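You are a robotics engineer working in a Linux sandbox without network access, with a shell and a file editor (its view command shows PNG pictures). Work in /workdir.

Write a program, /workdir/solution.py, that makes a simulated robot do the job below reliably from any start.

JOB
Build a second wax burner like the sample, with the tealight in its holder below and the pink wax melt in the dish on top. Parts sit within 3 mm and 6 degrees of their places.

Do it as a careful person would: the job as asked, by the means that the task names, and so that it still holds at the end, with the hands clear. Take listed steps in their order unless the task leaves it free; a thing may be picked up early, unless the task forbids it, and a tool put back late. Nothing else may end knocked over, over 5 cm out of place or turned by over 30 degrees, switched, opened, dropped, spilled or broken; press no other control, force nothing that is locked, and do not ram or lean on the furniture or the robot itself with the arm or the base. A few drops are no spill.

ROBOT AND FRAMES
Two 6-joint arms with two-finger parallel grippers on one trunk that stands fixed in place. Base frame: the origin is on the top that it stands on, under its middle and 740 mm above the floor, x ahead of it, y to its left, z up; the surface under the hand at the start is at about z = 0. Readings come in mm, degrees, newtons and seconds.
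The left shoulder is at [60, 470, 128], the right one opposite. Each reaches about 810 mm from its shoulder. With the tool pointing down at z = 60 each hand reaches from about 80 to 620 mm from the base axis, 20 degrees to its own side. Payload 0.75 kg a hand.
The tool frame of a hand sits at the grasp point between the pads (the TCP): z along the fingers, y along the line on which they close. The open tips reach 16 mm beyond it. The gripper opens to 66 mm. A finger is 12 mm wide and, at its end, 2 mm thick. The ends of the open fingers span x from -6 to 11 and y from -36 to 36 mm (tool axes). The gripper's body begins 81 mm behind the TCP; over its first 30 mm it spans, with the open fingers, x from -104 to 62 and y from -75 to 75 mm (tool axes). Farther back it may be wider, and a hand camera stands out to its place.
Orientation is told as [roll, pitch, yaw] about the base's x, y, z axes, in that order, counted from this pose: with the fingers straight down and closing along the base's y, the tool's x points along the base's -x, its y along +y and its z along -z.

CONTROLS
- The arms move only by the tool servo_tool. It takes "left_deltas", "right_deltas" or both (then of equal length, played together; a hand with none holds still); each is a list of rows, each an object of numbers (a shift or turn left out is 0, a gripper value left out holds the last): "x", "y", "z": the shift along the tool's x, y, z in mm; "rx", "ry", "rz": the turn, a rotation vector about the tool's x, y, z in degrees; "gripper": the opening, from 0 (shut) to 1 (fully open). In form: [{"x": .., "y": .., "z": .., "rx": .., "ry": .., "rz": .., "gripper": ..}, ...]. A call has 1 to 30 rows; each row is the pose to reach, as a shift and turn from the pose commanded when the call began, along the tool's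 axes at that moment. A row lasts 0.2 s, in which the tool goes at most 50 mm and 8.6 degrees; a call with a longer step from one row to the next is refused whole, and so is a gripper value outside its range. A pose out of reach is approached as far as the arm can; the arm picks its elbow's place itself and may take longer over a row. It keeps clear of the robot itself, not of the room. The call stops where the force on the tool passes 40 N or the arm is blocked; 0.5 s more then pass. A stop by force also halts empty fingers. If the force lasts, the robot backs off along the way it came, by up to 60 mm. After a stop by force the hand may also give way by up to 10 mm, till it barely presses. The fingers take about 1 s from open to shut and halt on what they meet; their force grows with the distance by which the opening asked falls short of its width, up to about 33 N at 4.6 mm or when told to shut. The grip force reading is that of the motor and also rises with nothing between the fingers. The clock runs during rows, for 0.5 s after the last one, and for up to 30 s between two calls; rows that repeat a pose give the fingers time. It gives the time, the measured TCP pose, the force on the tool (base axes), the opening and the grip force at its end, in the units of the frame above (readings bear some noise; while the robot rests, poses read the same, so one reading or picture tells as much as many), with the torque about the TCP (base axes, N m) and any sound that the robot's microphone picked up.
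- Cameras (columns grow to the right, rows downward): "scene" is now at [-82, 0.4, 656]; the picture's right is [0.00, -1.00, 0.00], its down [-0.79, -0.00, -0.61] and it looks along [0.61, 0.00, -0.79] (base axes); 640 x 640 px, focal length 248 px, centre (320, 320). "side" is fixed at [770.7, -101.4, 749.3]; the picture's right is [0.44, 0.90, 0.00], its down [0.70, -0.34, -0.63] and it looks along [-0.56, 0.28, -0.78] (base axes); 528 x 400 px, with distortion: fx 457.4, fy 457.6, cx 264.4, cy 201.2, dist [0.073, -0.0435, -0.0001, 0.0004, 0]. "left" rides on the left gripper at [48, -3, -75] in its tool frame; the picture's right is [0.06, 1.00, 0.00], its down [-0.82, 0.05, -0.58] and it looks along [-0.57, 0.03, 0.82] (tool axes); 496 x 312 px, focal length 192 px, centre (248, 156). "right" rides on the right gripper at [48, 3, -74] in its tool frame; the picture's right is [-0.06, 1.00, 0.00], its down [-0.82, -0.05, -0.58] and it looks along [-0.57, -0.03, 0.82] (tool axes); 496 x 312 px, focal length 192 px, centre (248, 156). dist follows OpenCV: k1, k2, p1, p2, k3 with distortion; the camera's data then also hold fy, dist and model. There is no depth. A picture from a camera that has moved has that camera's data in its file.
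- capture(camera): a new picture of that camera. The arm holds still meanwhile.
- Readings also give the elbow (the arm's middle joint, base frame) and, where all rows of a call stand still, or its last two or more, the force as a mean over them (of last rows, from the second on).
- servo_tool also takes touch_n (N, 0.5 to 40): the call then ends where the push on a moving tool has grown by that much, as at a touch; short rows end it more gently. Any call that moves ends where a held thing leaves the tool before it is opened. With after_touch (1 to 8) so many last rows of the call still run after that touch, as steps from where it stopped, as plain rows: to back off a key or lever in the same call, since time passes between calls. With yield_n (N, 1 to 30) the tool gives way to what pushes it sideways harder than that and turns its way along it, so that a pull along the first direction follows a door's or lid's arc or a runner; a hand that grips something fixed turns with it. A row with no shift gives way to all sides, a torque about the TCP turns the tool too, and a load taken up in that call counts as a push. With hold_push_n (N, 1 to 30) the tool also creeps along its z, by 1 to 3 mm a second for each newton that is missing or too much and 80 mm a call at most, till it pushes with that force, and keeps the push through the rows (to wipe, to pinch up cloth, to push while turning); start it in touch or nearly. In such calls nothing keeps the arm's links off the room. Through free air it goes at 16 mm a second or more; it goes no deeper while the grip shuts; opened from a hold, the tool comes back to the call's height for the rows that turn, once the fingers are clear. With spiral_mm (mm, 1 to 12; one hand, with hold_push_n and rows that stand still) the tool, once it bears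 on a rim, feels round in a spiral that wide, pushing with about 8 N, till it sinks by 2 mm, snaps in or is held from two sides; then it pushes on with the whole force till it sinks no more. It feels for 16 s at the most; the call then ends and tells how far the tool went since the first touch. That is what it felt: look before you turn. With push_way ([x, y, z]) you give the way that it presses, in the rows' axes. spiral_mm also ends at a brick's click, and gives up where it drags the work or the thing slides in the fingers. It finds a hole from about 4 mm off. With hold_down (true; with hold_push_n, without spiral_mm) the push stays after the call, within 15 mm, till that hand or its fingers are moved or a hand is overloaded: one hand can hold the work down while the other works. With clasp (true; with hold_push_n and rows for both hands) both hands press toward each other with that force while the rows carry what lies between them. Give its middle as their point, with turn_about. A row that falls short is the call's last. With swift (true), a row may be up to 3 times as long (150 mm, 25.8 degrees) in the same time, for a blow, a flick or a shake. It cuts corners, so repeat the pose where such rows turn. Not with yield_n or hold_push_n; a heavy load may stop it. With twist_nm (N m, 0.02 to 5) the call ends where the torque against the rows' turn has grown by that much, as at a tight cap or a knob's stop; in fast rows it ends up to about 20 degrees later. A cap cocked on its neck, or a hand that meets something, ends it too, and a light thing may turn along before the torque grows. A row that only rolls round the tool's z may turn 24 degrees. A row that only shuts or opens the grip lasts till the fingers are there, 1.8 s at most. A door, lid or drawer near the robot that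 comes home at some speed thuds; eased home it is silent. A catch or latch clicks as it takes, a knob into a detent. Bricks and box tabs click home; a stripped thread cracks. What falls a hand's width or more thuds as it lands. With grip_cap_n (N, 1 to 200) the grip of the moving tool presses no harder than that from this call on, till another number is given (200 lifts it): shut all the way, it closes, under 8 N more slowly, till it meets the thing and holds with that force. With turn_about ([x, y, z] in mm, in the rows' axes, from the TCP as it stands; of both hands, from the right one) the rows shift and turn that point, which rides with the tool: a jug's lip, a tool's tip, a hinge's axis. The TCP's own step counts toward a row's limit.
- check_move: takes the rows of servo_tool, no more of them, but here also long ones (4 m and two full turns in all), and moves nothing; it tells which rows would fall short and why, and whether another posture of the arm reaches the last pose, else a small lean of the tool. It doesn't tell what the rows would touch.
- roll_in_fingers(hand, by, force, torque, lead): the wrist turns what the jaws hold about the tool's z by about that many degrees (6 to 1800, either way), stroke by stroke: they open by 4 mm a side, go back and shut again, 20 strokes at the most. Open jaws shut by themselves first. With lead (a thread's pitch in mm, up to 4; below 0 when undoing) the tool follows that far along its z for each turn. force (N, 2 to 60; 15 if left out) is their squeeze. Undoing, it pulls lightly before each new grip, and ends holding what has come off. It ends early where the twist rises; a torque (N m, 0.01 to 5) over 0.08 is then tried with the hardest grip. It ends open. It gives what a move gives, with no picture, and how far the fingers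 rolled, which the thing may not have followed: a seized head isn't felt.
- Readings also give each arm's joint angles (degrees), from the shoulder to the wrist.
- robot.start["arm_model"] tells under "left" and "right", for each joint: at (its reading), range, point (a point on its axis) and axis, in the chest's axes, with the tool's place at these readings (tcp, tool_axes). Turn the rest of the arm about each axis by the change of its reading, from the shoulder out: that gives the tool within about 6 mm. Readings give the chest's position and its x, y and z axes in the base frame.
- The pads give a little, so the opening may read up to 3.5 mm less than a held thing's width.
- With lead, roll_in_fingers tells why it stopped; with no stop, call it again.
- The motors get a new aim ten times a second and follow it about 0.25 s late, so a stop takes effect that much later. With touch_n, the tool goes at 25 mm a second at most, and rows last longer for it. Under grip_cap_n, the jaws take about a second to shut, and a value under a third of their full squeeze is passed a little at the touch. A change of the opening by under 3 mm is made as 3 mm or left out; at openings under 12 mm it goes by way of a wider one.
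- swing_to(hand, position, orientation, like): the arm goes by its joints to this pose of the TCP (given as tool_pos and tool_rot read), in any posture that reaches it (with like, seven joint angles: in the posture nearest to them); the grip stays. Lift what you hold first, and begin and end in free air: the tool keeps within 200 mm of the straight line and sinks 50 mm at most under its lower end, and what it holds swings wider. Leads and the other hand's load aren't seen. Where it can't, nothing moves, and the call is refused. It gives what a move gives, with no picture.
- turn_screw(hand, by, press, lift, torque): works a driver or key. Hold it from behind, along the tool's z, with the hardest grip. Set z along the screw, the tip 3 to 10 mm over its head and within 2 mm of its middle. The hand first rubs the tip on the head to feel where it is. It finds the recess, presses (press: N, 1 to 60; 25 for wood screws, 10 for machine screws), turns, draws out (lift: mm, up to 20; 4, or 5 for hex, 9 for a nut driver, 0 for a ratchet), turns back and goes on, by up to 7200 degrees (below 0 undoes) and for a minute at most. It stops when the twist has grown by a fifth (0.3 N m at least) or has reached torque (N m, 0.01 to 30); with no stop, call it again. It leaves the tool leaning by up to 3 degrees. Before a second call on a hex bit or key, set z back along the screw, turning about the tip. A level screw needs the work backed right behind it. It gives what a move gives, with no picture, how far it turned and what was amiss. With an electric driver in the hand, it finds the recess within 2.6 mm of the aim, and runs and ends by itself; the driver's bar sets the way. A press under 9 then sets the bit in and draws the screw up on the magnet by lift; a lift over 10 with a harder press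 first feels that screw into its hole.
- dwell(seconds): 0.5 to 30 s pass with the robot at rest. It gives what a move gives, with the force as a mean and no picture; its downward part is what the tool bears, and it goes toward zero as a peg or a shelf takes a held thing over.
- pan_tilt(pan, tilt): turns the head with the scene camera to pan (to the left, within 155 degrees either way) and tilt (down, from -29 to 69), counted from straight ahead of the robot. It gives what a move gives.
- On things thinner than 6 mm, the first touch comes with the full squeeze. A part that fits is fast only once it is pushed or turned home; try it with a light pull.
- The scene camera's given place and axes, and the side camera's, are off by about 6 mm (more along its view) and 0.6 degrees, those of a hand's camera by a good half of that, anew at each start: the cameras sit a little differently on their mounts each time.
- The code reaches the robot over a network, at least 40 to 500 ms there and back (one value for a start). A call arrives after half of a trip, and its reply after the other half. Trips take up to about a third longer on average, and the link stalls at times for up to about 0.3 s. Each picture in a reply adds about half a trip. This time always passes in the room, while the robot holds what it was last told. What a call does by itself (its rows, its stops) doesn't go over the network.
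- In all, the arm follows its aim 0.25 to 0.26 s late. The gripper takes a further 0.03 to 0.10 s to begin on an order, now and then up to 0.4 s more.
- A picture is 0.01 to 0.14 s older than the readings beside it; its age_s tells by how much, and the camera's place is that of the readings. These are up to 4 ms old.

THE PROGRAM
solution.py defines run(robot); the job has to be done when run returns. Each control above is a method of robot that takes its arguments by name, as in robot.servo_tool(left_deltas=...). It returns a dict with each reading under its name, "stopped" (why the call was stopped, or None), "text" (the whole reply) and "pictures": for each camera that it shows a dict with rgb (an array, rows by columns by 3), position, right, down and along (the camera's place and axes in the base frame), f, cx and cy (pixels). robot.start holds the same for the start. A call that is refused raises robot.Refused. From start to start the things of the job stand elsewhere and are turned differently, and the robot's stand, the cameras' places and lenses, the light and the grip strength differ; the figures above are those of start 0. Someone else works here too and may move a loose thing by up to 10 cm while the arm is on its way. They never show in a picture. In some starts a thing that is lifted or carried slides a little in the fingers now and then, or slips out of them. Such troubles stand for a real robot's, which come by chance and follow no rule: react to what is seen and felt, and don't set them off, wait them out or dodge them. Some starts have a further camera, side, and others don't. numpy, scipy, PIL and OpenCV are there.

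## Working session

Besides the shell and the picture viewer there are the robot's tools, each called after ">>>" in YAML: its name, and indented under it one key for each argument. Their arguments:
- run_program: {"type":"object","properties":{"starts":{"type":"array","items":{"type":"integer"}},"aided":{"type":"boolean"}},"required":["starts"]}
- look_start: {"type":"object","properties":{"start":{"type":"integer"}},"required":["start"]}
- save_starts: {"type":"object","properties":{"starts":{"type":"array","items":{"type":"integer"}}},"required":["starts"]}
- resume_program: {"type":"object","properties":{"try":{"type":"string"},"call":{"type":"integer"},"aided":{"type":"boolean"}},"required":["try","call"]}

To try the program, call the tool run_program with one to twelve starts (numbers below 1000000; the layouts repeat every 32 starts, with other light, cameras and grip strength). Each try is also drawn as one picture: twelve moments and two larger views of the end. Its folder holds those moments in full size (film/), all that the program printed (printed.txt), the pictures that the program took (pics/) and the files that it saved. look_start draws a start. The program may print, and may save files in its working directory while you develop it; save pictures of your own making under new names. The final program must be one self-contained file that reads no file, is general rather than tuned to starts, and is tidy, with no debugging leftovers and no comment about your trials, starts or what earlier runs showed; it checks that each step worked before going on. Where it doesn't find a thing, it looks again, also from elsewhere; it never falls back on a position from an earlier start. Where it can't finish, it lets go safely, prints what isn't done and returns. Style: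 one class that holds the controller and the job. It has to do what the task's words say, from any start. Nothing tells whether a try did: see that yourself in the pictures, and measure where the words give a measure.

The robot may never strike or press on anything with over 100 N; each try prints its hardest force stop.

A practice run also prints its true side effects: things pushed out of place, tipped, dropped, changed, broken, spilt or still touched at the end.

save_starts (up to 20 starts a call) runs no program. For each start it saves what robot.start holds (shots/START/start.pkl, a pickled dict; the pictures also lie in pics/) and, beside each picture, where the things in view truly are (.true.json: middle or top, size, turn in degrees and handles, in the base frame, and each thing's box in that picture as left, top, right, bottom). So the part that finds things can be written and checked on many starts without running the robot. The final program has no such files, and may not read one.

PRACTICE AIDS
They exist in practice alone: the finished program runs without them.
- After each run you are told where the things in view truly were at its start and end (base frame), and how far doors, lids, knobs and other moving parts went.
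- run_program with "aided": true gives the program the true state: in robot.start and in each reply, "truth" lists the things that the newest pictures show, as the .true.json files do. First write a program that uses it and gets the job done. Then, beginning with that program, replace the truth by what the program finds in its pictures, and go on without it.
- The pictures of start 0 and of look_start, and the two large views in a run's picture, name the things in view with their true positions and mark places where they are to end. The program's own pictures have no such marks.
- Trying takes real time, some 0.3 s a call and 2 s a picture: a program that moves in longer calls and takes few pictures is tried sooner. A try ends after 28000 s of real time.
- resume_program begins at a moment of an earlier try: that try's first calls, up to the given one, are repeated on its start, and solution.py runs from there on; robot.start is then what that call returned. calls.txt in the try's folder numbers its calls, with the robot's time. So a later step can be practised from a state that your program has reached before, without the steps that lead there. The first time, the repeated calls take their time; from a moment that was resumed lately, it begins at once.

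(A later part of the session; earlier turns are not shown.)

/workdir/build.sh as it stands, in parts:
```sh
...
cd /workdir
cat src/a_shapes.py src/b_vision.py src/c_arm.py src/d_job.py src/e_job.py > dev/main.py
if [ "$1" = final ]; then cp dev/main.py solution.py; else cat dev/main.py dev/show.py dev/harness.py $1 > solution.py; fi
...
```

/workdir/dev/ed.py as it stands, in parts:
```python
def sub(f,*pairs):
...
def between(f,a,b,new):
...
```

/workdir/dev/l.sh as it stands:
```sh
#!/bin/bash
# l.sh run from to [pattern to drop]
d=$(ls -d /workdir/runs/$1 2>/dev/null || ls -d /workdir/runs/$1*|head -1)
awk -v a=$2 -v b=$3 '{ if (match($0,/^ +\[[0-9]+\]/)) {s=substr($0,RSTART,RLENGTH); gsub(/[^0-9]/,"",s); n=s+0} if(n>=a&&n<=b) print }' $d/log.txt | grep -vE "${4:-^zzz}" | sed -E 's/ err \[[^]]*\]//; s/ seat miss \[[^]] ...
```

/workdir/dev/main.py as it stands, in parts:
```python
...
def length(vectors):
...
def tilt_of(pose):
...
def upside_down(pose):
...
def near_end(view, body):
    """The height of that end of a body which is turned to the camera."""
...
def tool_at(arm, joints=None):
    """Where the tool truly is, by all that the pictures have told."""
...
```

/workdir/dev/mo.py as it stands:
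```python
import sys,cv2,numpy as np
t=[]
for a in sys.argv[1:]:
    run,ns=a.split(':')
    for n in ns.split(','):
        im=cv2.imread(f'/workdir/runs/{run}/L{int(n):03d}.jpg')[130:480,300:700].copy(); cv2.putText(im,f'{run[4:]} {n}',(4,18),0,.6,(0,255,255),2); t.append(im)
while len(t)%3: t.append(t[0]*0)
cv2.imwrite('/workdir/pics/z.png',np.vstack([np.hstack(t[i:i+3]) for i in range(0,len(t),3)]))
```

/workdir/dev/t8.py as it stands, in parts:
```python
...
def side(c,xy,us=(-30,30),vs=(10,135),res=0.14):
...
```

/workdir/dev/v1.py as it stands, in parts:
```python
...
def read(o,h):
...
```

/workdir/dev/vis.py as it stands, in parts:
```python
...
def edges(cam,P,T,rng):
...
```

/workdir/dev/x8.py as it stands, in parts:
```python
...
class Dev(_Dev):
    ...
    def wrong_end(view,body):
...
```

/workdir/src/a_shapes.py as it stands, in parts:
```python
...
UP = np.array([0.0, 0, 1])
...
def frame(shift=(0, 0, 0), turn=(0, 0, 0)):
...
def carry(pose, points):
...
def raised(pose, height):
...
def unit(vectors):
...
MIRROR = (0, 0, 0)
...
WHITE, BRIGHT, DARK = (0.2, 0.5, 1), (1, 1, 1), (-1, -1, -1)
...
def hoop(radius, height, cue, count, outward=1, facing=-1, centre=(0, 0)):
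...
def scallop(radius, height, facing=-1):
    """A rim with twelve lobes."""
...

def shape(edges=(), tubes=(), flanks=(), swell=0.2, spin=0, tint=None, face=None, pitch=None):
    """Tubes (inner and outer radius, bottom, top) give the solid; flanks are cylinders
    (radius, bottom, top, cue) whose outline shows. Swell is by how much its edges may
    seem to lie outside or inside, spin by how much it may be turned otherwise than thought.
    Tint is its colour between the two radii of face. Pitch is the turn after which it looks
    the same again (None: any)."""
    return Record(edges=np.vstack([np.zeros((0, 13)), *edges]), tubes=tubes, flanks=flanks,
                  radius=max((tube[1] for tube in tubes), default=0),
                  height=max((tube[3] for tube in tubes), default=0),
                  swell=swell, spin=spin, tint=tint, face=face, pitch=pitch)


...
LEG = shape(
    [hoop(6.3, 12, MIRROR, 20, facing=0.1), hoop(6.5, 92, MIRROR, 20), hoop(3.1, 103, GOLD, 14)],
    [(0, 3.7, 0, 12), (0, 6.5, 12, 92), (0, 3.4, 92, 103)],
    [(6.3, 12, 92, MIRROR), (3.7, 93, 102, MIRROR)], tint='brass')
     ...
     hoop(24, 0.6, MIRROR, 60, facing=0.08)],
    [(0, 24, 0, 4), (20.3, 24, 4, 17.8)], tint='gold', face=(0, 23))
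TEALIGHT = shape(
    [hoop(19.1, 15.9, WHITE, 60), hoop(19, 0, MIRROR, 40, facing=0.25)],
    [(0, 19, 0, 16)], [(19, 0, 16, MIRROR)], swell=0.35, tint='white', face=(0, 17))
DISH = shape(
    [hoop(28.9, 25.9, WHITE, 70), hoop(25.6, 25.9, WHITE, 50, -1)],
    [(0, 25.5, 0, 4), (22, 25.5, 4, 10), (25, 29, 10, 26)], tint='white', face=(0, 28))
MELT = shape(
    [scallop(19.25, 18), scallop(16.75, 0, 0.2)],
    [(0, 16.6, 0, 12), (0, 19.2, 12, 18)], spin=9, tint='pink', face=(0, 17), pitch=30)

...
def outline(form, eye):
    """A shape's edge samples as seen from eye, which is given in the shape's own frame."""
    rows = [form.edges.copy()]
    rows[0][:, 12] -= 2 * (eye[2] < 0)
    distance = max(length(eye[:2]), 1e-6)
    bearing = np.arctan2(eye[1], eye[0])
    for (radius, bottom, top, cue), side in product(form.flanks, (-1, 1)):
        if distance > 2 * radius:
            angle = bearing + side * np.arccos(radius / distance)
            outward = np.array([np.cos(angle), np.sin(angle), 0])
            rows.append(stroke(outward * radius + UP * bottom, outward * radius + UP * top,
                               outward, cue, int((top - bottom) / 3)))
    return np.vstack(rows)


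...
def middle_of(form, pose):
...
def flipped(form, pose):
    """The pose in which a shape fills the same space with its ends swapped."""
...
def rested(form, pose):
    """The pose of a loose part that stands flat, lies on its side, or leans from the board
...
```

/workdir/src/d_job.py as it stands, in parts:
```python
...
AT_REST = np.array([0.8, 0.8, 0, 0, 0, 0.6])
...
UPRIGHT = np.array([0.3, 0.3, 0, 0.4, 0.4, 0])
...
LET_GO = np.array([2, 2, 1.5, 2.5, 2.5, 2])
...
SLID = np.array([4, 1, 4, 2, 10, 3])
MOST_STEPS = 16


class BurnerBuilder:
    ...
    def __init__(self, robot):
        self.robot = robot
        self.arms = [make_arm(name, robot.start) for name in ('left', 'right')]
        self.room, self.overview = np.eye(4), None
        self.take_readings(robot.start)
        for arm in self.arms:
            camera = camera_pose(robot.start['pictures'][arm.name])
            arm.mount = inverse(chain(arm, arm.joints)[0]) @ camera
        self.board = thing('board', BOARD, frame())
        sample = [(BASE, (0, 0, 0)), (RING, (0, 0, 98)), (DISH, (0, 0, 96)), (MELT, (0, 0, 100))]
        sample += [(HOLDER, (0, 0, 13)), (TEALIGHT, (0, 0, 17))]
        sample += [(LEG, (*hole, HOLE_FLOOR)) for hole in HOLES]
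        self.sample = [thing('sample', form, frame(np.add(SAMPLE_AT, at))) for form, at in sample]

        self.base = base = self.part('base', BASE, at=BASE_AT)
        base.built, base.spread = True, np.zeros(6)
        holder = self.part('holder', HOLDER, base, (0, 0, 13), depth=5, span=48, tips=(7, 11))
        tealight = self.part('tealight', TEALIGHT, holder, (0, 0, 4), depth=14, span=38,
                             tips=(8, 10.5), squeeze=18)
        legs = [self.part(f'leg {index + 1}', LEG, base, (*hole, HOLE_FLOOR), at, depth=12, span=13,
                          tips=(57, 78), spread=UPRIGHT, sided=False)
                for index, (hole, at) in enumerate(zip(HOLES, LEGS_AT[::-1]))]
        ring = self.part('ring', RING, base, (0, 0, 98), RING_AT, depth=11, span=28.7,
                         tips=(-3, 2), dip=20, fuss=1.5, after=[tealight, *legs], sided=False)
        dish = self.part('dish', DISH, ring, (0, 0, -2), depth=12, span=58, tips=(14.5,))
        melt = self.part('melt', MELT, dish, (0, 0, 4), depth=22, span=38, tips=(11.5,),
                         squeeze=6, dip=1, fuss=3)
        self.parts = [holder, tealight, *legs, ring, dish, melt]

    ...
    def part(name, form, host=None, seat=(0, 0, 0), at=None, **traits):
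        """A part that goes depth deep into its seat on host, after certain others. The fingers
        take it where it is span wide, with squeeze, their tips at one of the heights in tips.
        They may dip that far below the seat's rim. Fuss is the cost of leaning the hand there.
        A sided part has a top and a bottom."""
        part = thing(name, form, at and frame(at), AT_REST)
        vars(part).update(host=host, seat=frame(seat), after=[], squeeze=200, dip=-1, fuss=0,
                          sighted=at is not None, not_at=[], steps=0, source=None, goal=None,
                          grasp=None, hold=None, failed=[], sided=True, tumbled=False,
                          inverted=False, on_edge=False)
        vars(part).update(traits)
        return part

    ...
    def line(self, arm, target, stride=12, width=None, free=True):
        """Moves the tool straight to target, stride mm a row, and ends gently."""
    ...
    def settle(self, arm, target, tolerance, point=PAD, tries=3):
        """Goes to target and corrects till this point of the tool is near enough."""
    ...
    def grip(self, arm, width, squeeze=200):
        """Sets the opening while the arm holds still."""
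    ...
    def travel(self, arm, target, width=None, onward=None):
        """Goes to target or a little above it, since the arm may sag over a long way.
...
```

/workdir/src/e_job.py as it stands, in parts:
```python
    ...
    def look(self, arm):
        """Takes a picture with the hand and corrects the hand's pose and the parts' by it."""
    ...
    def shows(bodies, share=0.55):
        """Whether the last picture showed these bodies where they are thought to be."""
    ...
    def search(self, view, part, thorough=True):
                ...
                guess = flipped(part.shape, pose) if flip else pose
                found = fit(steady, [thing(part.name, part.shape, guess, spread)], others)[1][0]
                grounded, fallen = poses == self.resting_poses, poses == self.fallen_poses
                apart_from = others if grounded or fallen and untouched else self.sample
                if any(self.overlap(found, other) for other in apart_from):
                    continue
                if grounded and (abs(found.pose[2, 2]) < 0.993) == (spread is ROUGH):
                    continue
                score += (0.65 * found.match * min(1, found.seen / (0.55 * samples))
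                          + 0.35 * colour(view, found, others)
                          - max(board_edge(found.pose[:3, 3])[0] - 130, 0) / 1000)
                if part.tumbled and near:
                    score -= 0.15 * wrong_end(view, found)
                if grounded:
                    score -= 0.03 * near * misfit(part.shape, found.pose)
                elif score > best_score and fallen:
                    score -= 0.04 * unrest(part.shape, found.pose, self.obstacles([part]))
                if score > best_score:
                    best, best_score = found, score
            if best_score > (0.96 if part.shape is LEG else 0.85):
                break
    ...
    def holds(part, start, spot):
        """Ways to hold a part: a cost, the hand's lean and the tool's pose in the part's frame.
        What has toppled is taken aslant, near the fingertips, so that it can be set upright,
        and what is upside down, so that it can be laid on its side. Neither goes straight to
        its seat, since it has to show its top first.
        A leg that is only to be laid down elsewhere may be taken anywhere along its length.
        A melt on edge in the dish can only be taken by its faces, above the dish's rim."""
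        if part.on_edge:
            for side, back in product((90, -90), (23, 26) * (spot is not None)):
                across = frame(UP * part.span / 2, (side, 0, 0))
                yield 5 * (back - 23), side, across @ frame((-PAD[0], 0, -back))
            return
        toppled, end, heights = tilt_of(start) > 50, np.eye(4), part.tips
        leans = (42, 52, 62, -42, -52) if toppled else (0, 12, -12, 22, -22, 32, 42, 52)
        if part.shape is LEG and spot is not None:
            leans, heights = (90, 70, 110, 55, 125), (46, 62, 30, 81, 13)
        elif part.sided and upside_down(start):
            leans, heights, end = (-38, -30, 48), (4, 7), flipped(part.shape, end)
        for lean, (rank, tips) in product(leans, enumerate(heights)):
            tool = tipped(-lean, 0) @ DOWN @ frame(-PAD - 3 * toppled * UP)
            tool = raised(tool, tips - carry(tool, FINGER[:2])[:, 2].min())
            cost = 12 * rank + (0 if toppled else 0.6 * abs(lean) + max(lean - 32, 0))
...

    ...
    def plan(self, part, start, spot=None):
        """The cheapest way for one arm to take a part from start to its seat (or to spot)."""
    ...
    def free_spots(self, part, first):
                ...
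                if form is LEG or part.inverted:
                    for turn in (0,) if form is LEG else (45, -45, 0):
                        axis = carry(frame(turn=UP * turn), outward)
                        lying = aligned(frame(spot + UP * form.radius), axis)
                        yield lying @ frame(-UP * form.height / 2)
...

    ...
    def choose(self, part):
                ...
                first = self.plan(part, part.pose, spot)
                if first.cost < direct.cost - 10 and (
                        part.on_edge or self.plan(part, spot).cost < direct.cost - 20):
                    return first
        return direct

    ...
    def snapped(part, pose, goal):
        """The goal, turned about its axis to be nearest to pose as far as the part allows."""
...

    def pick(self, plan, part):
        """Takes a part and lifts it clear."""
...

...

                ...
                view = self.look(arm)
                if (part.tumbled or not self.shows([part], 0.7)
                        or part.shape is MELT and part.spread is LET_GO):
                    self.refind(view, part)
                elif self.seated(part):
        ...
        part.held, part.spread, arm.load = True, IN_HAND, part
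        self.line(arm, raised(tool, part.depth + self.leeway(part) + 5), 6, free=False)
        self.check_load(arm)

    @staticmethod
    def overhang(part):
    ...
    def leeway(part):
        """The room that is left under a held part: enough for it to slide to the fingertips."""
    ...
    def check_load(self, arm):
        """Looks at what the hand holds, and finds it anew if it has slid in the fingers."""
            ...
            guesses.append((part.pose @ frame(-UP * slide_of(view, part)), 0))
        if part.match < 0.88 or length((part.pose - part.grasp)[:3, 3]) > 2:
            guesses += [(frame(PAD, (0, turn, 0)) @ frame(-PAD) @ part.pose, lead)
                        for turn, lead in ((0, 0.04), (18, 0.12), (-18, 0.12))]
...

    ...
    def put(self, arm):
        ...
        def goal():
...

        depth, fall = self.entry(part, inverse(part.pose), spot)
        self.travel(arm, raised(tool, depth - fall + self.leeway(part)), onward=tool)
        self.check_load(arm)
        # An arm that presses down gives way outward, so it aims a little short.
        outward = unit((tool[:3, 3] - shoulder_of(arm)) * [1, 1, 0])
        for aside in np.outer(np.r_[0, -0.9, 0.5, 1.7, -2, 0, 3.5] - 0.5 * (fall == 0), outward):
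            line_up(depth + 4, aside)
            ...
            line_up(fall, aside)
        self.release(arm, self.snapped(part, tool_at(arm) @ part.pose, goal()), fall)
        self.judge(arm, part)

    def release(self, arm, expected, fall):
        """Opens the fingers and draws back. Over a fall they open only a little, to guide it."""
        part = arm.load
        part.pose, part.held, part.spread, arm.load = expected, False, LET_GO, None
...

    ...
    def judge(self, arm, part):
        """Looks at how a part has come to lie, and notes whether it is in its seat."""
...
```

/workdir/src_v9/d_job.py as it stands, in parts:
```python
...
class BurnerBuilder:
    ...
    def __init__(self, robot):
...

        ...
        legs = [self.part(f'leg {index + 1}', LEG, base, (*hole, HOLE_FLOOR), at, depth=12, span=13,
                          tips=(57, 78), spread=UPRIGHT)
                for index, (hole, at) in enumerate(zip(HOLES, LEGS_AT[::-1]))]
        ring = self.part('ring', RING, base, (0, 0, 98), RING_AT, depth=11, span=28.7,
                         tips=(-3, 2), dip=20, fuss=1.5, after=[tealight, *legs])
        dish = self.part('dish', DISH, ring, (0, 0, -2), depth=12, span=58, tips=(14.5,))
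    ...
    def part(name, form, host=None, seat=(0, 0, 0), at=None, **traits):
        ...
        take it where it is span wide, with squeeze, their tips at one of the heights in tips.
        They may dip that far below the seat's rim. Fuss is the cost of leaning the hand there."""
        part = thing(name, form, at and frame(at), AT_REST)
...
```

View /workdir/pics/z.png

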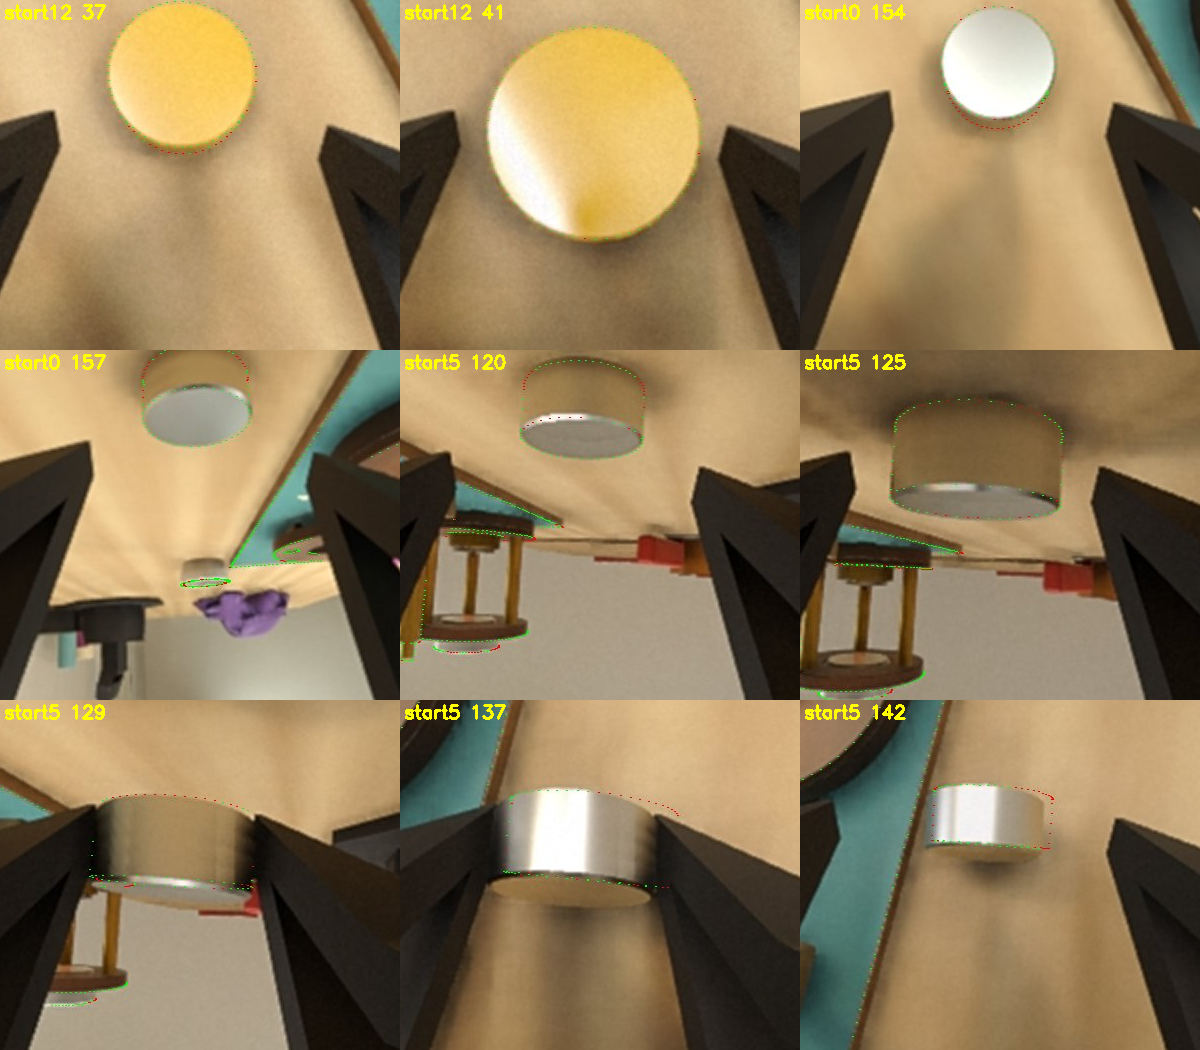

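```bash
cd /workdir && python - <<'E'
import sys; sys.path.insert(0,'dev')
from ed import *
sub('src/a_shapes.py',
'''    """A shape's edge samples as seen from eye, which is given in the shape's own frame."""
    rows = [form.edges.copy()]
    rows[0][:, 12] -= 2 * (eye[2] < 0)
''','''    """A shape's edge samples as seen from eye, which is given in the shape's own frame.
    From below, the whole bottom edge shows, and of the others only the near side."""
    rows = [form.edges.copy()]
    if eye[2] < 0 and form.tint in ('gold', 'white', 'pink'):
        rows[0][:, 9:12], rows[0][:, 12] = MIRROR, np.where(rows[0][:, 2] < 1, -1, 0.25)
''',
'''    [hoop(28.9, 25.9, WHITE, 70), hoop(25.6, 25.9, WHITE, 50, -1)],
''','''    [hoop(28.9, 25.9, WHITE, 70), hoop(25.6, 25.9, WHITE, 50, -1),
     hoop(25.2, 0, MIRROR, 60, facing=1)],
''')
sub('src/e_job.py',
'''                score += (0.65 * found.match * min(1, found.seen / (0.55 * samples))
''','''                enough = 0.55 * samples if near_end(view, found) or not part.sided else 50
                score += (0.65 * found.match * min(1, found.seen / enough)
''',
"score -= 0.15 * wrong_end(view, found)","score -= 0.25 * wrong_end(view, found)",
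"leans, heights, end = (-38, -30, 48), (4, 7), flipped(part.shape, end)","leans, heights, end = (-38, -30), (4, 7), flipped(part.shape, end)",
'''                if (part.tumbled or not self.shows([part], 0.7)
                        or part.shape is MELT and part.spread is LET_GO):
''','''                if (not self.shows([part], 0.7) or part.tumbled and wrong_end(view, part) > 0.5
                        or part.shape is MELT and (part.tumbled or part.spread is LET_GO)):
''',
'''        self.line(arm, raised(tool, part.depth + self.leeway(part) + 5), 6, free=False)
        self.check_load(arm)
''','''        self.line(arm, raised(tool, part.depth + self.leeway(part) + 5), 6, free=False)
        if not part.inverted:
            self.check_load(arm)
''',
'''        self.travel(arm, raised(tool, depth - fall + self.leeway(part)), onward=tool)
''','''        self.travel(arm, raised(tool, depth - fall + self.leeway(part)), onward=tool)
        if part.inverted:
            self.tip_over(arm, tool)
            return
''',
'''    def release(self, arm, expected, fall):''','''    def tip_over(self, arm, tool):
        """Stands the load on its rim and, gripping it lightly, draws it back till it tips
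        onto its bottom."""
        part = arm.load
        form, lying = part.shape, tool @ part.grasp
        back = -unit(lying[:3, 2] * [1, 1, 0]) * form.radius
        for height in (15, 5):
            self.settle(arm, raised(tool, height), 1.5)
            self.look(arm)
        self.grip(arm, 0, TIPPING_SQUEEZE)
        self.line(arm, raised(tool, -2), 3, free=False)
        self.line(arm, frame(back - 3 * UP) @ tool, 3, free=False)
        self.release(arm, rested(form, frame(middle_of(form, lying) + 1.3 * back)), 0)
        self.judge(arm, part)

    def release(self, arm, expected, fall):''',
'''                if first.cost < direct.cost - 10 and (
                        part.on_edge or self.plan(part, spot).cost < direct.cost - 20):''',
'''                if first.cost < direct.cost - 10 and (
                        part.on_edge or part.inverted
                        or self.plan(part, spot).cost < direct.cost - 20):''',
'''                    for turn in (0,) if form is LEG else (45, -45, 0):
                        axis = carry(frame(turn=UP * turn), outward)
''','''                    for turn in (0,) if form is LEG else (45, -45, 0):
                        axis = carry(frame(turn=UP * turn), outward + 0.1 * part.inverted * UP)
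''')
sub('src/d_job.py','MOST_STEPS = 16\n','MOST_STEPS = 16\nTIPPING_SQUEEZE = 4\n')
E
./build.sh dev/x8.py; grep -n "cloud, radius" src/e_job.py
```

```text
2048 solution.py
495:        cloud, radius = self.obstacles([part]), max(form.radius, 0.4 * form.height)
```

```bash
cd /workdir && python - <<'E'
import sys,re; sys.path.insert(0,'dev')
from ed import *
sub('src/a_shapes.py',
'''    """A shape's edge samples as seen from eye, which is given in the shape's own frame.
    From below, the whole bottom edge shows, and of the others only the near side."""
    rows = [form.edges.copy()]
    if eye[2] < 0 and form.tint in ('gold', 'white', 'pink'):
        rows[0][:, 9:12], rows[0][:, 12] = MIRROR, np.where(rows[0][:, 2] < 1, -1, 0.25)
''','''    """A shape's edge samples as seen from eye, which is given in the shape's own frame."""
    rows = [*(form.below if form.sided and eye[2] < 0 else form.edges)]
''',
'''def shape(edges=(), tubes=(), flanks=(), swell=0.2, spin=0, tint=None, face=None, pitch=None):
    """Tubes (inner and outer radius, bottom, top) give the solid; flanks are cylinders
    (radius, bottom, top, cue) whose outline shows. Swell is by how much its edges may
    seem to lie outside or inside, spin by how much it may be turned otherwise than thought.
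    Tint is its colour between the two radii of face. Pitch is the turn after which it looks
    the same again (None: any)."""
    return Record(edges=np.vstack([np.zeros((0, 13)), *edges]), tubes=tubes, flanks=flanks,
''','''def shape(edges, tubes=(), flanks=(), below=(), swell=0.2, spin=0, tint=None, face=None,
          pitch=None):
    """Tubes (inner and outer radius, bottom, top) give the solid; flanks are cylinders
    (radius, bottom, top, cue) whose outline shows. A sided shape, whose top and bottom differ,
    shows other edges from below. Swell is by how much its edges may seem to lie outside or
    inside, spin by how much it may be turned otherwise than thought. Tint is its colour between
    the two radii of face. Pitch is the turn after which it looks the same again (None: any)."""
    return Record(edges=edges, tubes=tubes, flanks=flanks, below=below, sided=bool(below),
''',
'''    [(0, 24, 0, 4), (20.3, 24, 4, 17.8)], tint='gold', face=(0, 23))''',
'''    [(0, 24, 0, 4), (20.3, 24, 4, 17.8)], tint='gold', face=(0, 23),
    below=[hoop(23.8, 0.3, MIRROR, 60), hoop(24, 16.9, MIRROR, 60, facing=0.25)])''',
'''swell=0.35, tint='white', face=(0, 17))''','''swell=0.35, tint='white', face=(0, 17),
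    below=[hoop(18.8, 0, MIRROR, 60), hoop(19, 16, MIRROR, 40, facing=0.25)])''',
'''    [hoop(28.9, 25.9, WHITE, 70), hoop(25.6, 25.9, WHITE, 50, -1),
     hoop(25.2, 0, MIRROR, 60, facing=1)],
''','''    [hoop(28.9, 25.9, WHITE, 70), hoop(25.6, 25.9, WHITE, 50, -1)],
''',
'''tint='white', face=(0, 28))''','''tint='white', face=(0, 28),
    below=[hoop(25.2, 0, MIRROR, 50), hoop(28.9, 10, MIRROR, 70),
           hoop(28.9, 25.9, WHITE, 70, facing=0.25)])''',
'''face=(0, 17), pitch=30)''','''face=(0, 17), pitch=30,
    below=[scallop(16.75, 0), scallop(19.25, 18, 0.2)])''')
sub('src/d_job.py',
''', spread=UPRIGHT, sided=False)''',''', spread=UPRIGHT)''',
''', *legs], sided=False)''',''', *legs])''',
'''the cost of leaning the hand there.
        A sided part has a top and a bottom."""''','''the cost of leaning the hand there."""''',
'''failed=[], sided=True, tumbled=False,
                          inverted=False, on_edge=False)''','''failed=[], tumbled=False, inverted=False,
                          on_edge=False)''')
s=open('src/e_job.py').read().replace('part.sided','part.shape.sided'); open('src/e_job.py','w').write(s)
E
grep -n "shape(\|\.edges" src/*.py dev/show.py dev/harness.py | cut -c1-140; ./build.sh dev/x8.py
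```

```text
src/a_shapes.py:136:def shape(edges, tubes=(), flanks=(), below=(), swell=0.2, spin=0, tint=None, face=None,
src/a_shapes.py:171:BOARD = shape([RIM, *(rectangle(*fitting, WOOD, 4) for fitting in FITTINGS)], swell=0)
src/a_shapes.py:172:BASE = shape(
src/a_shapes.py:175:RING = shape(
src/a_shapes.py:178:LEG = shape(
src/a_shapes.py:182:HOLDER = shape(
src/a_shapes.py:187:TEALIGHT = shape(
src/a_shapes.py:191:DISH = shape(
src/a_shapes.py:196:MELT = shape(
src/a_shapes.py:218:    return shape(rows, swell=0)
src/a_shapes.py:230:    rows = [*(form.below if form.sided and eye[2] < 0 else form.edges)]
src/b_vision.py:42:    grid = np.clip(pixels, -99, 9999).astype(np.float32).reshape(len(pixels), -1, 2)
src/b_vision.py:44:    return values.reshape(pixels.shape[:-1] + image.shape[2:])
src/b_vision.py:98:        own[:, :9] = (own[:, :9].reshape(-1, 3) @ pose[:3, :3].T).reshape(-1, 9)
src/b_vision.py:202:        for body, pose, own in zip(bodies, starts, state[6:].reshape(-1, 7)):
src/b_vision.py:361:    sheet = ground_grid((-35, -35), (70, 70), 2.0, 0.0).reshape(-1, 3)
src/e_job.py:170:        tips = ground_grid((-30, -30), (61, 61), 15.0, HOLE_FLOOR + LEG.height).reshape(-1, 3)
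src/e_job.py:372:        places = ground_grid((-420, -130), (700, 400), 130.0, 0.0).reshape(-1, 3)
src/e_job.py:496:        spots = ground_grid((-340, -260), (600, 540), 20.0, 0.0).reshape(-1, 3)
2049 solution.py
```

>>> run_program:
  starts: [0,5,12,14]
  aided: true

```text
start 0: the program ran to its end; ended at 488 s after 261 calls; force stops 0; side effects: none; picture: runs/053_start0/film.png
truly, at the start (base frame, mm): burner base middle [368.0, 184.0, 18.0], turned 86.0 degrees; brass leg middle [448.0, 291.0, 65.0], turned 86.0 degrees; brass leg middle [398.0, 294.0, 65.0], turned 86.0 degrees; brass leg middle [348.0, 297.0, 65.0], turned 86.0 degrees; tealight holder middle [465.0, 120.0, 18.0], turned 86.0 degrees; white tealight middle [377.0, -91.0, 21.0], turned 53.0 degrees; burner ring middle [363.0, 42.0, 23.0], turned 86.0 degrees; melt dish middle [251.0, -108.0, 13.0], turned -75.0 degrees; pink wax melt middle [452.0, -67.0, 18.0], turned -41.0 degrees; sample burner middle [380.0, 412.0, 70.0], turned 86.0 degrees; teal kit board middle [406.0, 182.0, 15.0], turned 86.0 degrees
truly, at the end (base frame, mm): burner base middle [369.0, 184.0, 18.0], turned 86.0 degrees; brass leg middle [392.0, 218.0, 67.0], turned 48.0 degrees; brass leg middle [387.0, 146.0, 67.0], turned 71.0 degrees; brass leg middle [327.0, 186.0, 67.0], turned 72.0 degrees; tealight holder middle [369.0, 184.0, 31.0], turned -87.0 degrees; white tealight middle [250.0, 232.0, 19.0], turned 86.0 degrees; burner ring middle [363.0, 42.0, 23.0], turned 86.0 degrees; melt dish middle [251.0, -108.0, 13.0], turned -75.0 degrees; pink wax melt middle [452.0, -67.0, 18.0], turned -41.0 degrees; sample burner middle [380.0, 412.0, 70.0], turned 86.0 degrees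; purple t-shirt middle [334.0, -502.0, 33.0], its own corners (two of the hem, then the upper outer ends) [[361.0, -458.0, 35.0], [370.0, -481.0, 1.0], [328.0, -542.0, 1.0], [310.0, -385.0, 11.0]], the middle of its top edge [272.0, -495.0, 2.0], 18% lying open; teal kit board middle [406.0, 182.0, 15.0], turned 86.0 degrees; red tape gun middle [196.0, 729.0, 29.0], turned 100.0 degrees
[29]INJECT holder | [34]holder slipped | 180/180 | 86/90 | 0/0 | [130]INJECT tealight | [135]tealight slipped | 180/180 | [162]tealight is not where it was | 180/90 | 180/90 | [180]tealight is not where it was | 90/90 | 115/90 | 67/90 | [261]Not done: tealight, ring, dish, melt calls 261 time 488.4 cpu 58

start 5: the program ran to its end; ended at 581 s after 284 calls; force stops 0; side effects: none; picture: runs/053_start5/film.png
truly, at the start (base frame, mm): burner base middle [359.0, 241.0, 18.0], turned 84.0 degrees; brass leg middle [444.0, 344.0, 65.0], turned 84.0 degrees; brass leg middle [394.0, 350.0, 65.0], turned 84.0 degrees; brass leg middle [345.0, 355.0, 65.0], turned 84.0 degrees; tealight holder middle [453.0, 172.0, 18.0], turned 84.0 degrees; white tealight middle [420.0, -84.0, 16.0], turned -126.0 degrees; burner ring middle [347.0, 99.0, 23.0], turned 84.0 degrees; melt dish middle [256.0, 4.0, 20.0], turned 78.0 degrees; pink wax melt middle [492.0, 44.0, 15.0], turned -177.0 degrees; sample burner middle [382.0, 468.0, 70.0], turned 84.0 degrees; teal kit board middle [397.0, 237.0, 15.0], turned 84.0 degrees; red tape gun middle [196.0, 729.0, 29.0], turned 100.0 degrees
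truly, at the end (base frame, mm): burner base middle [360.0, 241.0, 18.0], turned 84.0 degrees; brass leg middle [385.0, 275.0, 67.0], turned 98.0 degrees; brass leg middle [377.0, 203.0, 67.0], turned 69.0 degrees; brass leg middle [318.0, 245.0, 67.0], turned 69.0 degrees; tealight holder middle [359.0, 241.0, 31.0], turned -87.0 degrees; white tealight middle [175.0, 205.0, 19.0], turned -111.0 degrees; burner ring middle [347.0, 99.0, 23.0], turned 84.0 degrees; melt dish middle [256.0, 4.0, 19.0], turned 78.0 degrees; pink wax melt middle [492.0, 44.0, 15.0], turned -177.0 degrees; sample burner middle [382.0, 468.0, 70.0], turned 84.0 degrees; purple t-shirt middle [334.0, -502.0, 33.0], its own corners (two of the hem, then the upper outer ends) [[361.0, -458.0, 35.0], [370.0, -481.0, 1.0], [328.0, -542.0, 1.0], [310.0, -385.0, 11.0]], the middle of its top edge [272.0, -495.0, 2.0], 18% lying open; teal kit board middle [397.0, 237.0, 15.0], turned 84.0 degrees; red tape gun middle [196.0, 729.0, 29.0], turned 100.0 degrees
[27]INJECT holder | [32]holder slipped | 180/180 | 85/90 | 0/0 | [154]INJECT tealight | [159]tealight slipped | 180/180 | [184]tealight is not where it was | 61/90 | [188]tealight is not where it was | 70/90 | [194]tealight lies otherwise | [265]tealight is not where it was | 160/90 | 146/90 | [281]tealight is not where it was | 141/90 | [284]Not done: tealight, ring, dish, melt calls 284 time 580.8 cpu 82

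start 12: the program ran to its end; ended at 631 s after 278 calls; force stops 0; side effects: none; picture: runs/053_start12/film.png
truly, at the start (base frame, mm): burner base middle [378.0, 189.0, 18.0], turned 89.0 degrees; brass leg middle [453.0, 300.0, 65.0], turned 89.0 degrees; brass leg middle [403.0, 300.0, 65.0], turned 89.0 degrees; brass leg middle [353.0, 301.0, 65.0], turned 89.0 degrees; tealight holder middle [477.0, 129.0, 18.0], turned 89.0 degrees; white tealight middle [446.0, -126.0, 17.0], turned 147.0 degrees; burner ring middle [379.0, 47.0, 23.0], turned 89.0 degrees; melt dish middle [493.0, -31.0, 22.0], turned -158.0 degrees; pink wax melt middle [248.0, 3.0, 9.0], turned 6.0 degrees; sample burner middle [380.0, 417.0, 70.0], turned 89.0 degrees; teal kit board middle [416.0, 188.0, 15.0], turned 89.0 degrees
truly, at the end (base frame, mm): burner base middle [379.0, 188.0, 18.0], turned 89.0 degrees; brass leg middle [400.0, 224.0, 67.0], turned 89.0 degrees; brass leg middle [399.0, 152.0, 67.0], turned 68.0 degrees; brass leg middle [337.0, 189.0, 67.0], turned 74.0 degrees; tealight holder middle [379.0, 189.0, 31.0], turned -138.0 degrees; white tealight middle [256.0, 232.0, 19.0], turned 89.0 degrees; burner ring middle [379.0, 47.0, 23.0], turned 89.0 degrees; melt dish middle [493.0, -31.0, 22.0], turned -158.0 degrees; pink wax melt middle [248.0, 3.0, 9.0], turned 6.0 degrees; sample burner middle [380.0, 417.0, 70.0], turned 89.0 degrees; purple t-shirt middle [334.0, -502.0, 33.0], its own corners (two of the hem, then the upper outer ends) [[361.0, -458.0, 35.0], [370.0, -481.0, 1.0], [328.0, -542.0, 1.0], [310.0, -385.0, 11.0]], the middle of its top edge [272.0, -495.0, 2.0], 18% lying open; teal kit board middle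 [416.0, 188.0, 15.0], turned 89.0 degrees; red tape gun middle [196.0, 729.0, 29.0], turned 100.0 degrees
[31]INJECT holder | [36]holder slipped | 13/13 | [116]INJECT tealight | [121]tealight slipped | 180/180 | [151]tealight is not where it was | 180/90 | 180/90 | [161]tealight is not where it was | 0/90 | 20/90 | [171]tealight is not where it was | 180/90 | 180/90 | [181]tealight is not where it was | 0/90 | 180/90 | [191]tealight is not where it was | 180/90 | [278]Not done: tealight, ring, dish, melt calls 278 time 631.0 cpu 51

start 14: the program ran to its end; ended at 787 s after 375 calls; force stops 0; side effects: none; picture: runs/053_start14/film.png
truly, at the start (base frame, mm): burner base middle [386.0, 190.0, 18.0], turned 84.0 degrees; brass leg middle [471.0, 293.0, 65.0], turned 84.0 degrees; brass leg middle [421.0, 299.0, 65.0], turned 84.0 degrees; brass leg middle [371.0, 304.0, 65.0], turned 84.0 degrees; tealight holder middle [507.0, -114.0, 15.0], turned 102.0 degrees; white tealight middle [498.0, 231.0, 21.0], turned 171.0 degrees; burner ring middle [374.0, 48.0, 23.0], turned 84.0 degrees; melt dish middle [508.0, 8.0, 22.0], turned -162.0 degrees; pink wax melt middle [246.0, -62.0, 9.0], turned 2.0 degrees; teal kit board middle [424.0, 186.0, 15.0], turned 84.0 degrees; sample burner middle [409.0, 417.0, 70.0], turned 84.0 degrees
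truly, at the end (base frame, mm): burner base middle [386.0, 190.0, 18.0], turned 84.0 degrees; brass leg middle [411.0, 224.0, 67.0], turned 97.0 degrees; brass leg middle [403.0, 151.0, 67.0], turned 69.0 degrees; brass leg middle [345.0, 194.0, 67.0], turned 70.0 degrees; tealight holder middle [386.0, 190.0, 31.0], turned -3.0 degrees; white tealight middle [234.0, 289.0, 19.0], turned -5.0 degrees; burner ring middle [374.0, 48.0, 23.0], turned 84.0 degrees; melt dish middle [508.0, 8.0, 22.0], turned -162.0 degrees; pink wax melt middle [246.0, -62.0, 9.0], turned 2.0 degrees; sample burner middle [409.0, 417.0, 70.0], turned 84.0 degrees; purple t-shirt middle [335.0, -502.0, 33.0], its own corners (two of the hem, then the upper outer ends) [[361.0, -458.0, 35.0], [370.0, -481.0, 1.0], [328.0, -542.0, 1.0], [310.0, -385.0, 11.0]], the middle of its top edge [272.0, -495.0, 2.0], 18% lying open; teal kit board middle [424.0, 186.0, 15.0], turned 84.0 degrees
truly, parts that move: brown shipping carton left top flap turns from 90 (shut) to 0 (open) degrees: 0 at the start, 0 to 0 on the way, 0 at the end; brown shipping carton front top flap turns from 90 (shut) to 0 (open) degrees: 0 at the start, 0 to 0 on the way, 0 at the end; brown shipping carton left bottom flap turns from 90 (shut) to 0 (open) degrees: 0 at the start, 0 to 0 on the way, 0 at the end; brown shipping carton front bottom flap turns from 90 (shut) to 0 (open) degrees: 0 at the start, 0 to 0 on the way, 0 at the end; brown shipping carton left wall turns from 90 (shut) to 0 (open) degrees: 2 at the start, 2 to 2 on the way, 2 at the end
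[55]INJECT holder | [60]holder slipped | 180/180 | [66]holder lies otherwise | 84/90 | 0/0 | [151]INJECT tealight | [156]tealight slipped | 180/180 | 180/180 | [228]tealight is not where it was | 57/90 | [245]tealight is not where it was | 180/90 | 147/90 | [268]tealight is not where it was | 144/90 | [285]tealight is not where it was | 156/90 | [302]tealight is not where it was | 151/90 | [319]tealight is not where it was | [375]Not done: tealight, ring, dish, melt calls 375 time 786.4 cpu 129
```

```bash
cd /workdir && W=200 dev/l.sh 053_start0 147 162 | cut -c1-190; python dev/mo.py 053_start0:$(grep -oE '\[[0-9]+\] look left (tip_over|judge|inspect)' runs/053_start0/log.txt | tr -d '[]' | awk '$1>140&&$1<190{printf "%s%s",s,$1; s=","}')
```

```text
 [147] grip 0 -> 37.3 force 15.8
 [148] pick n=7 miss [-0.6 0.5 -1.6 0.1 -0.2 0.1] F [0. -0.1 -1.9] w 37.3
== tealight put 148 274.4
 [150] travel n=32 miss [0.4 -1.4 1.1 -0.3 -0.3 0.] F [0.8 0.1 0.1] w 37.3
 [151] settle n=2 miss [0.7 -0.7 -0.7 0 0 0.3] F [-0.4 -1.3 -0.3] w 37.3
 [152] look left tip_over tool [40.7 150.2 44.5] w 37.3 corr [0.1 -0.3 0.1 -0.3 0.1 0.] hits 368/436 base:0.95/20 tealight:1.00/60 leg 3:0.61/28 ring:0.70/99 melt:0.94/72
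 tealight held [-12.9 -0.9 -4.5] ax(37.7,0.9) at [40.1 153.2 31.1] ax(0.3,-84.0) TRUE-est [-1.1 2.3 0.7] tilt 86 base [0.1 -0.5 -0.]
 [153] settle n=2 miss [0 0.3 -0.5 0.2 0.1 -0.1] F [-0.1 -0.7 -2.5] w 37.3
 [154] look left tip_over tool [40. 151.4 34.6] w 37.3 corr [0. 0 -0.1 0.1 0 -0.1] hits 187/205 tealight:0.95/60 leg 3:0.78/32
 tealight held [-12.7 -0.9 -4.7] ax(37.8,0.9) at [39.3 154.3 21.3] ax(-0.2,-84.6) TRUE-est [-1.3 2.1 0.6] tilt 86 base [0.1 -0.5 -0.]
 [155] grip 0 -> 37.8 force 4.6
 [156] tip_over n=4 miss [-0.4 -1.2 2.2 -0.5 -0.1 0.1] F [0.7 2. 3.7] w 37.6
 [157] tip_over n=8 miss [0.7 -2.7 2.3 -0.5 0.1 0.2] F [2. -0.4 2.5] w 37.1
 [158] grip 46 -> 46.1 force 0.0
 [159] release n=4 miss [-0.3 -0.3 0.6 0 0.2 0.1] F [0.4 -0.2 -1.9] w 46.1
 [160] withdraw n=4 miss [0 -0.6 0.9 0 0.4 0.] F [-0.1 1.1 1.1] w 46.1
 [161] grip 66 -> 66.0 force 0.1
 [162] look left judge tool [41.3 192.6 55.6] w 66.0 corr [0.1 0.3 0.1 -0.1 0 0.] hits 688/856 base:0.80/103 holder:0.87/82 tealight:0.32/85 leg 1:0.96/72 leg 2:0.87/89 leg 3:0.79/58 ring:0.
 tealight at [40.4 164.7 0.] ax(0.0,0.0) TRUE-est [-1.4 -5.6 7.5] tilt 90 base [-1.1 1.2 -0.]
 search tealight False 0.32/85 TRUE [39. 159.1 19.] tilt 90
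Trouble: the tealight is not where it was
== tealight find 162 298.2
```

View /workdir/pics/z.png

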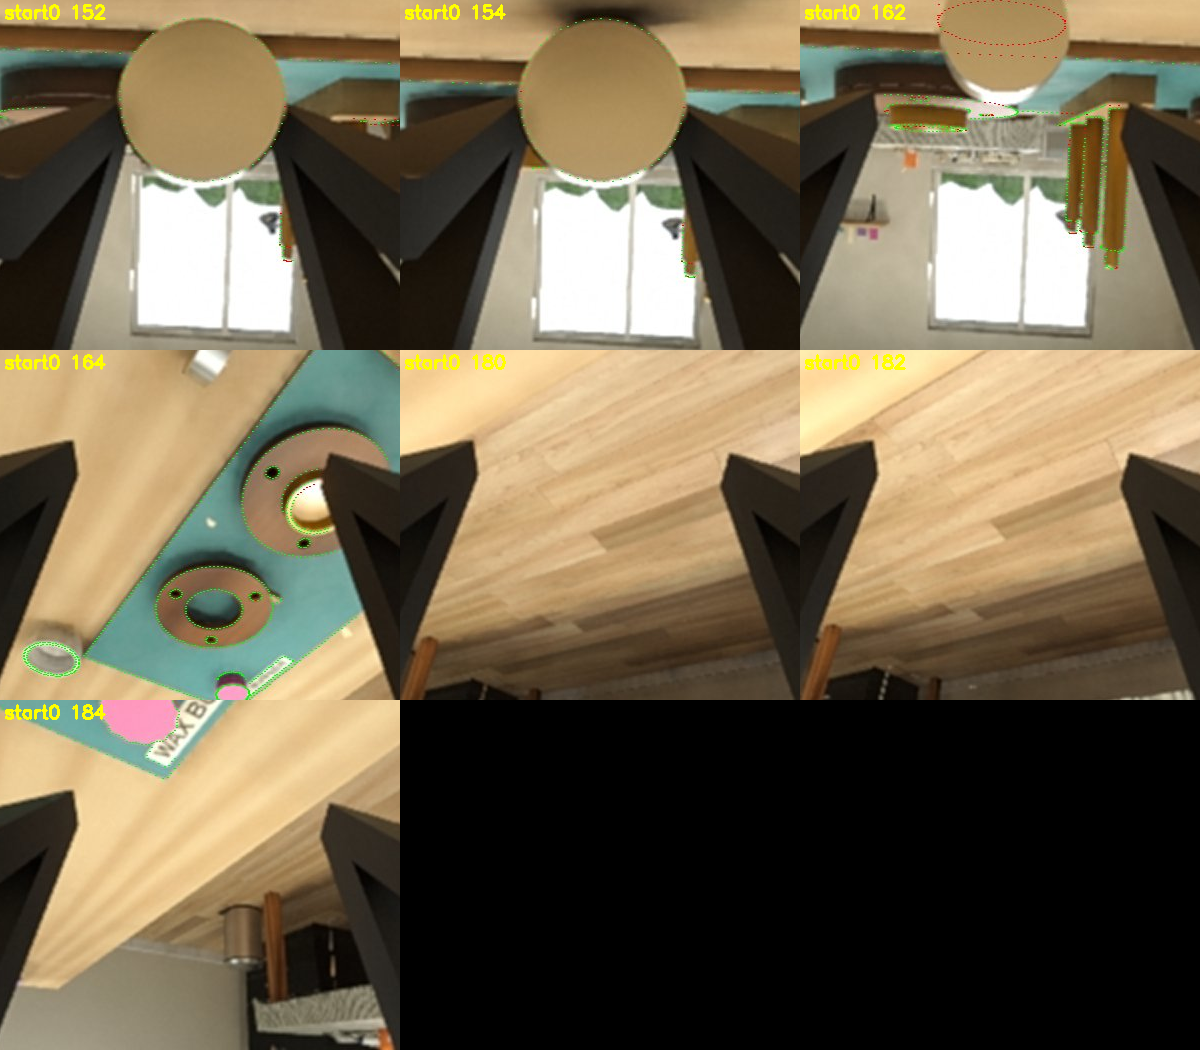

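```bash
cd /workdir && python - <<'E'
import sys,re; sys.path.insert(0,'dev')
from ed import *
between('src/e_job.py','    def tip_over(self, arm, tool):','    def release(self, arm, expected, fall):','')
sub('src/d_job.py','TIPPING_SQUEEZE = 4\n','',
'''inverted=False,
                          on_edge=False)''','''inverted=False,
                          on_rim=False, on_edge=False)''')
sub('src/e_job.py',
'''        if part.inverted:
            self.tip_over(arm, tool)
            return
''','',
'''        if not part.inverted:
            self.check_load(arm)
''','''        self.check_load(arm)
''',
'''        if part.match < 0.88 or length((part.pose - part.grasp)[:3, 3]) > 2:
''','''        if not part.tumbled and (part.match < 0.88 or length((part.pose - part.grasp)[:3, 3]) > 2):
''',
'''        self.release(arm, self.snapped(part, tool_at(arm) @ part.pose, goal()), fall)
        self.judge(arm, part)
''','''        self.release(arm, self.snapped(part, tool_at(arm) @ part.pose, goal()), fall)
        if part.inverted:
            part.inverted, part.on_rim, part.spread = False, True, AT_REST
        else:
            self.judge(arm, part)
''',
'''                if (not self.shows([part], 0.7) or part.tumbled and wrong_end(view, part) > 0.5
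                        or part.shape is MELT and (part.tumbled or part.spread is LET_GO)):
''','''                if self.in_doubt(view, part):
''',
'''    def pick(self, plan, part):''','''    def in_doubt(self, view, part):
        """Whether a part has to be found anew. One that has just been stood on its rim is
        trusted to be there, since its side may mirror the table."""
        if part.shape is MELT and (part.tumbled or part.spread is LET_GO):
            return True
        return not part.on_rim and (not self.shows([part], 0.7)
                                    or part.tumbled and wrong_end(view, part) > 0.5)

    def pick(self, plan, part):''',
'''        part.inverted = part.shape.sided and upside_down(part.pose)
''','''        part.inverted, part.on_rim = form.sided and upside_down(part.pose), False
''',
"part.tumbled |= part.shape.sided and tilt_of(part.pose) > 50","part.tumbled |= form.sided and tilt_of(part.pose) > 50",
'''                        part.on_edge or part.inverted
                        or self.plan(part, spot).cost < direct.cost - 20):''','''                        part.on_edge or self.plan(part, spot).cost < direct.cost - 20):''',
"outward + 0.1 * part.inverted * UP)","outward)")
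E
./build.sh dev/x8.py
```

```text
2038 solution.py
```

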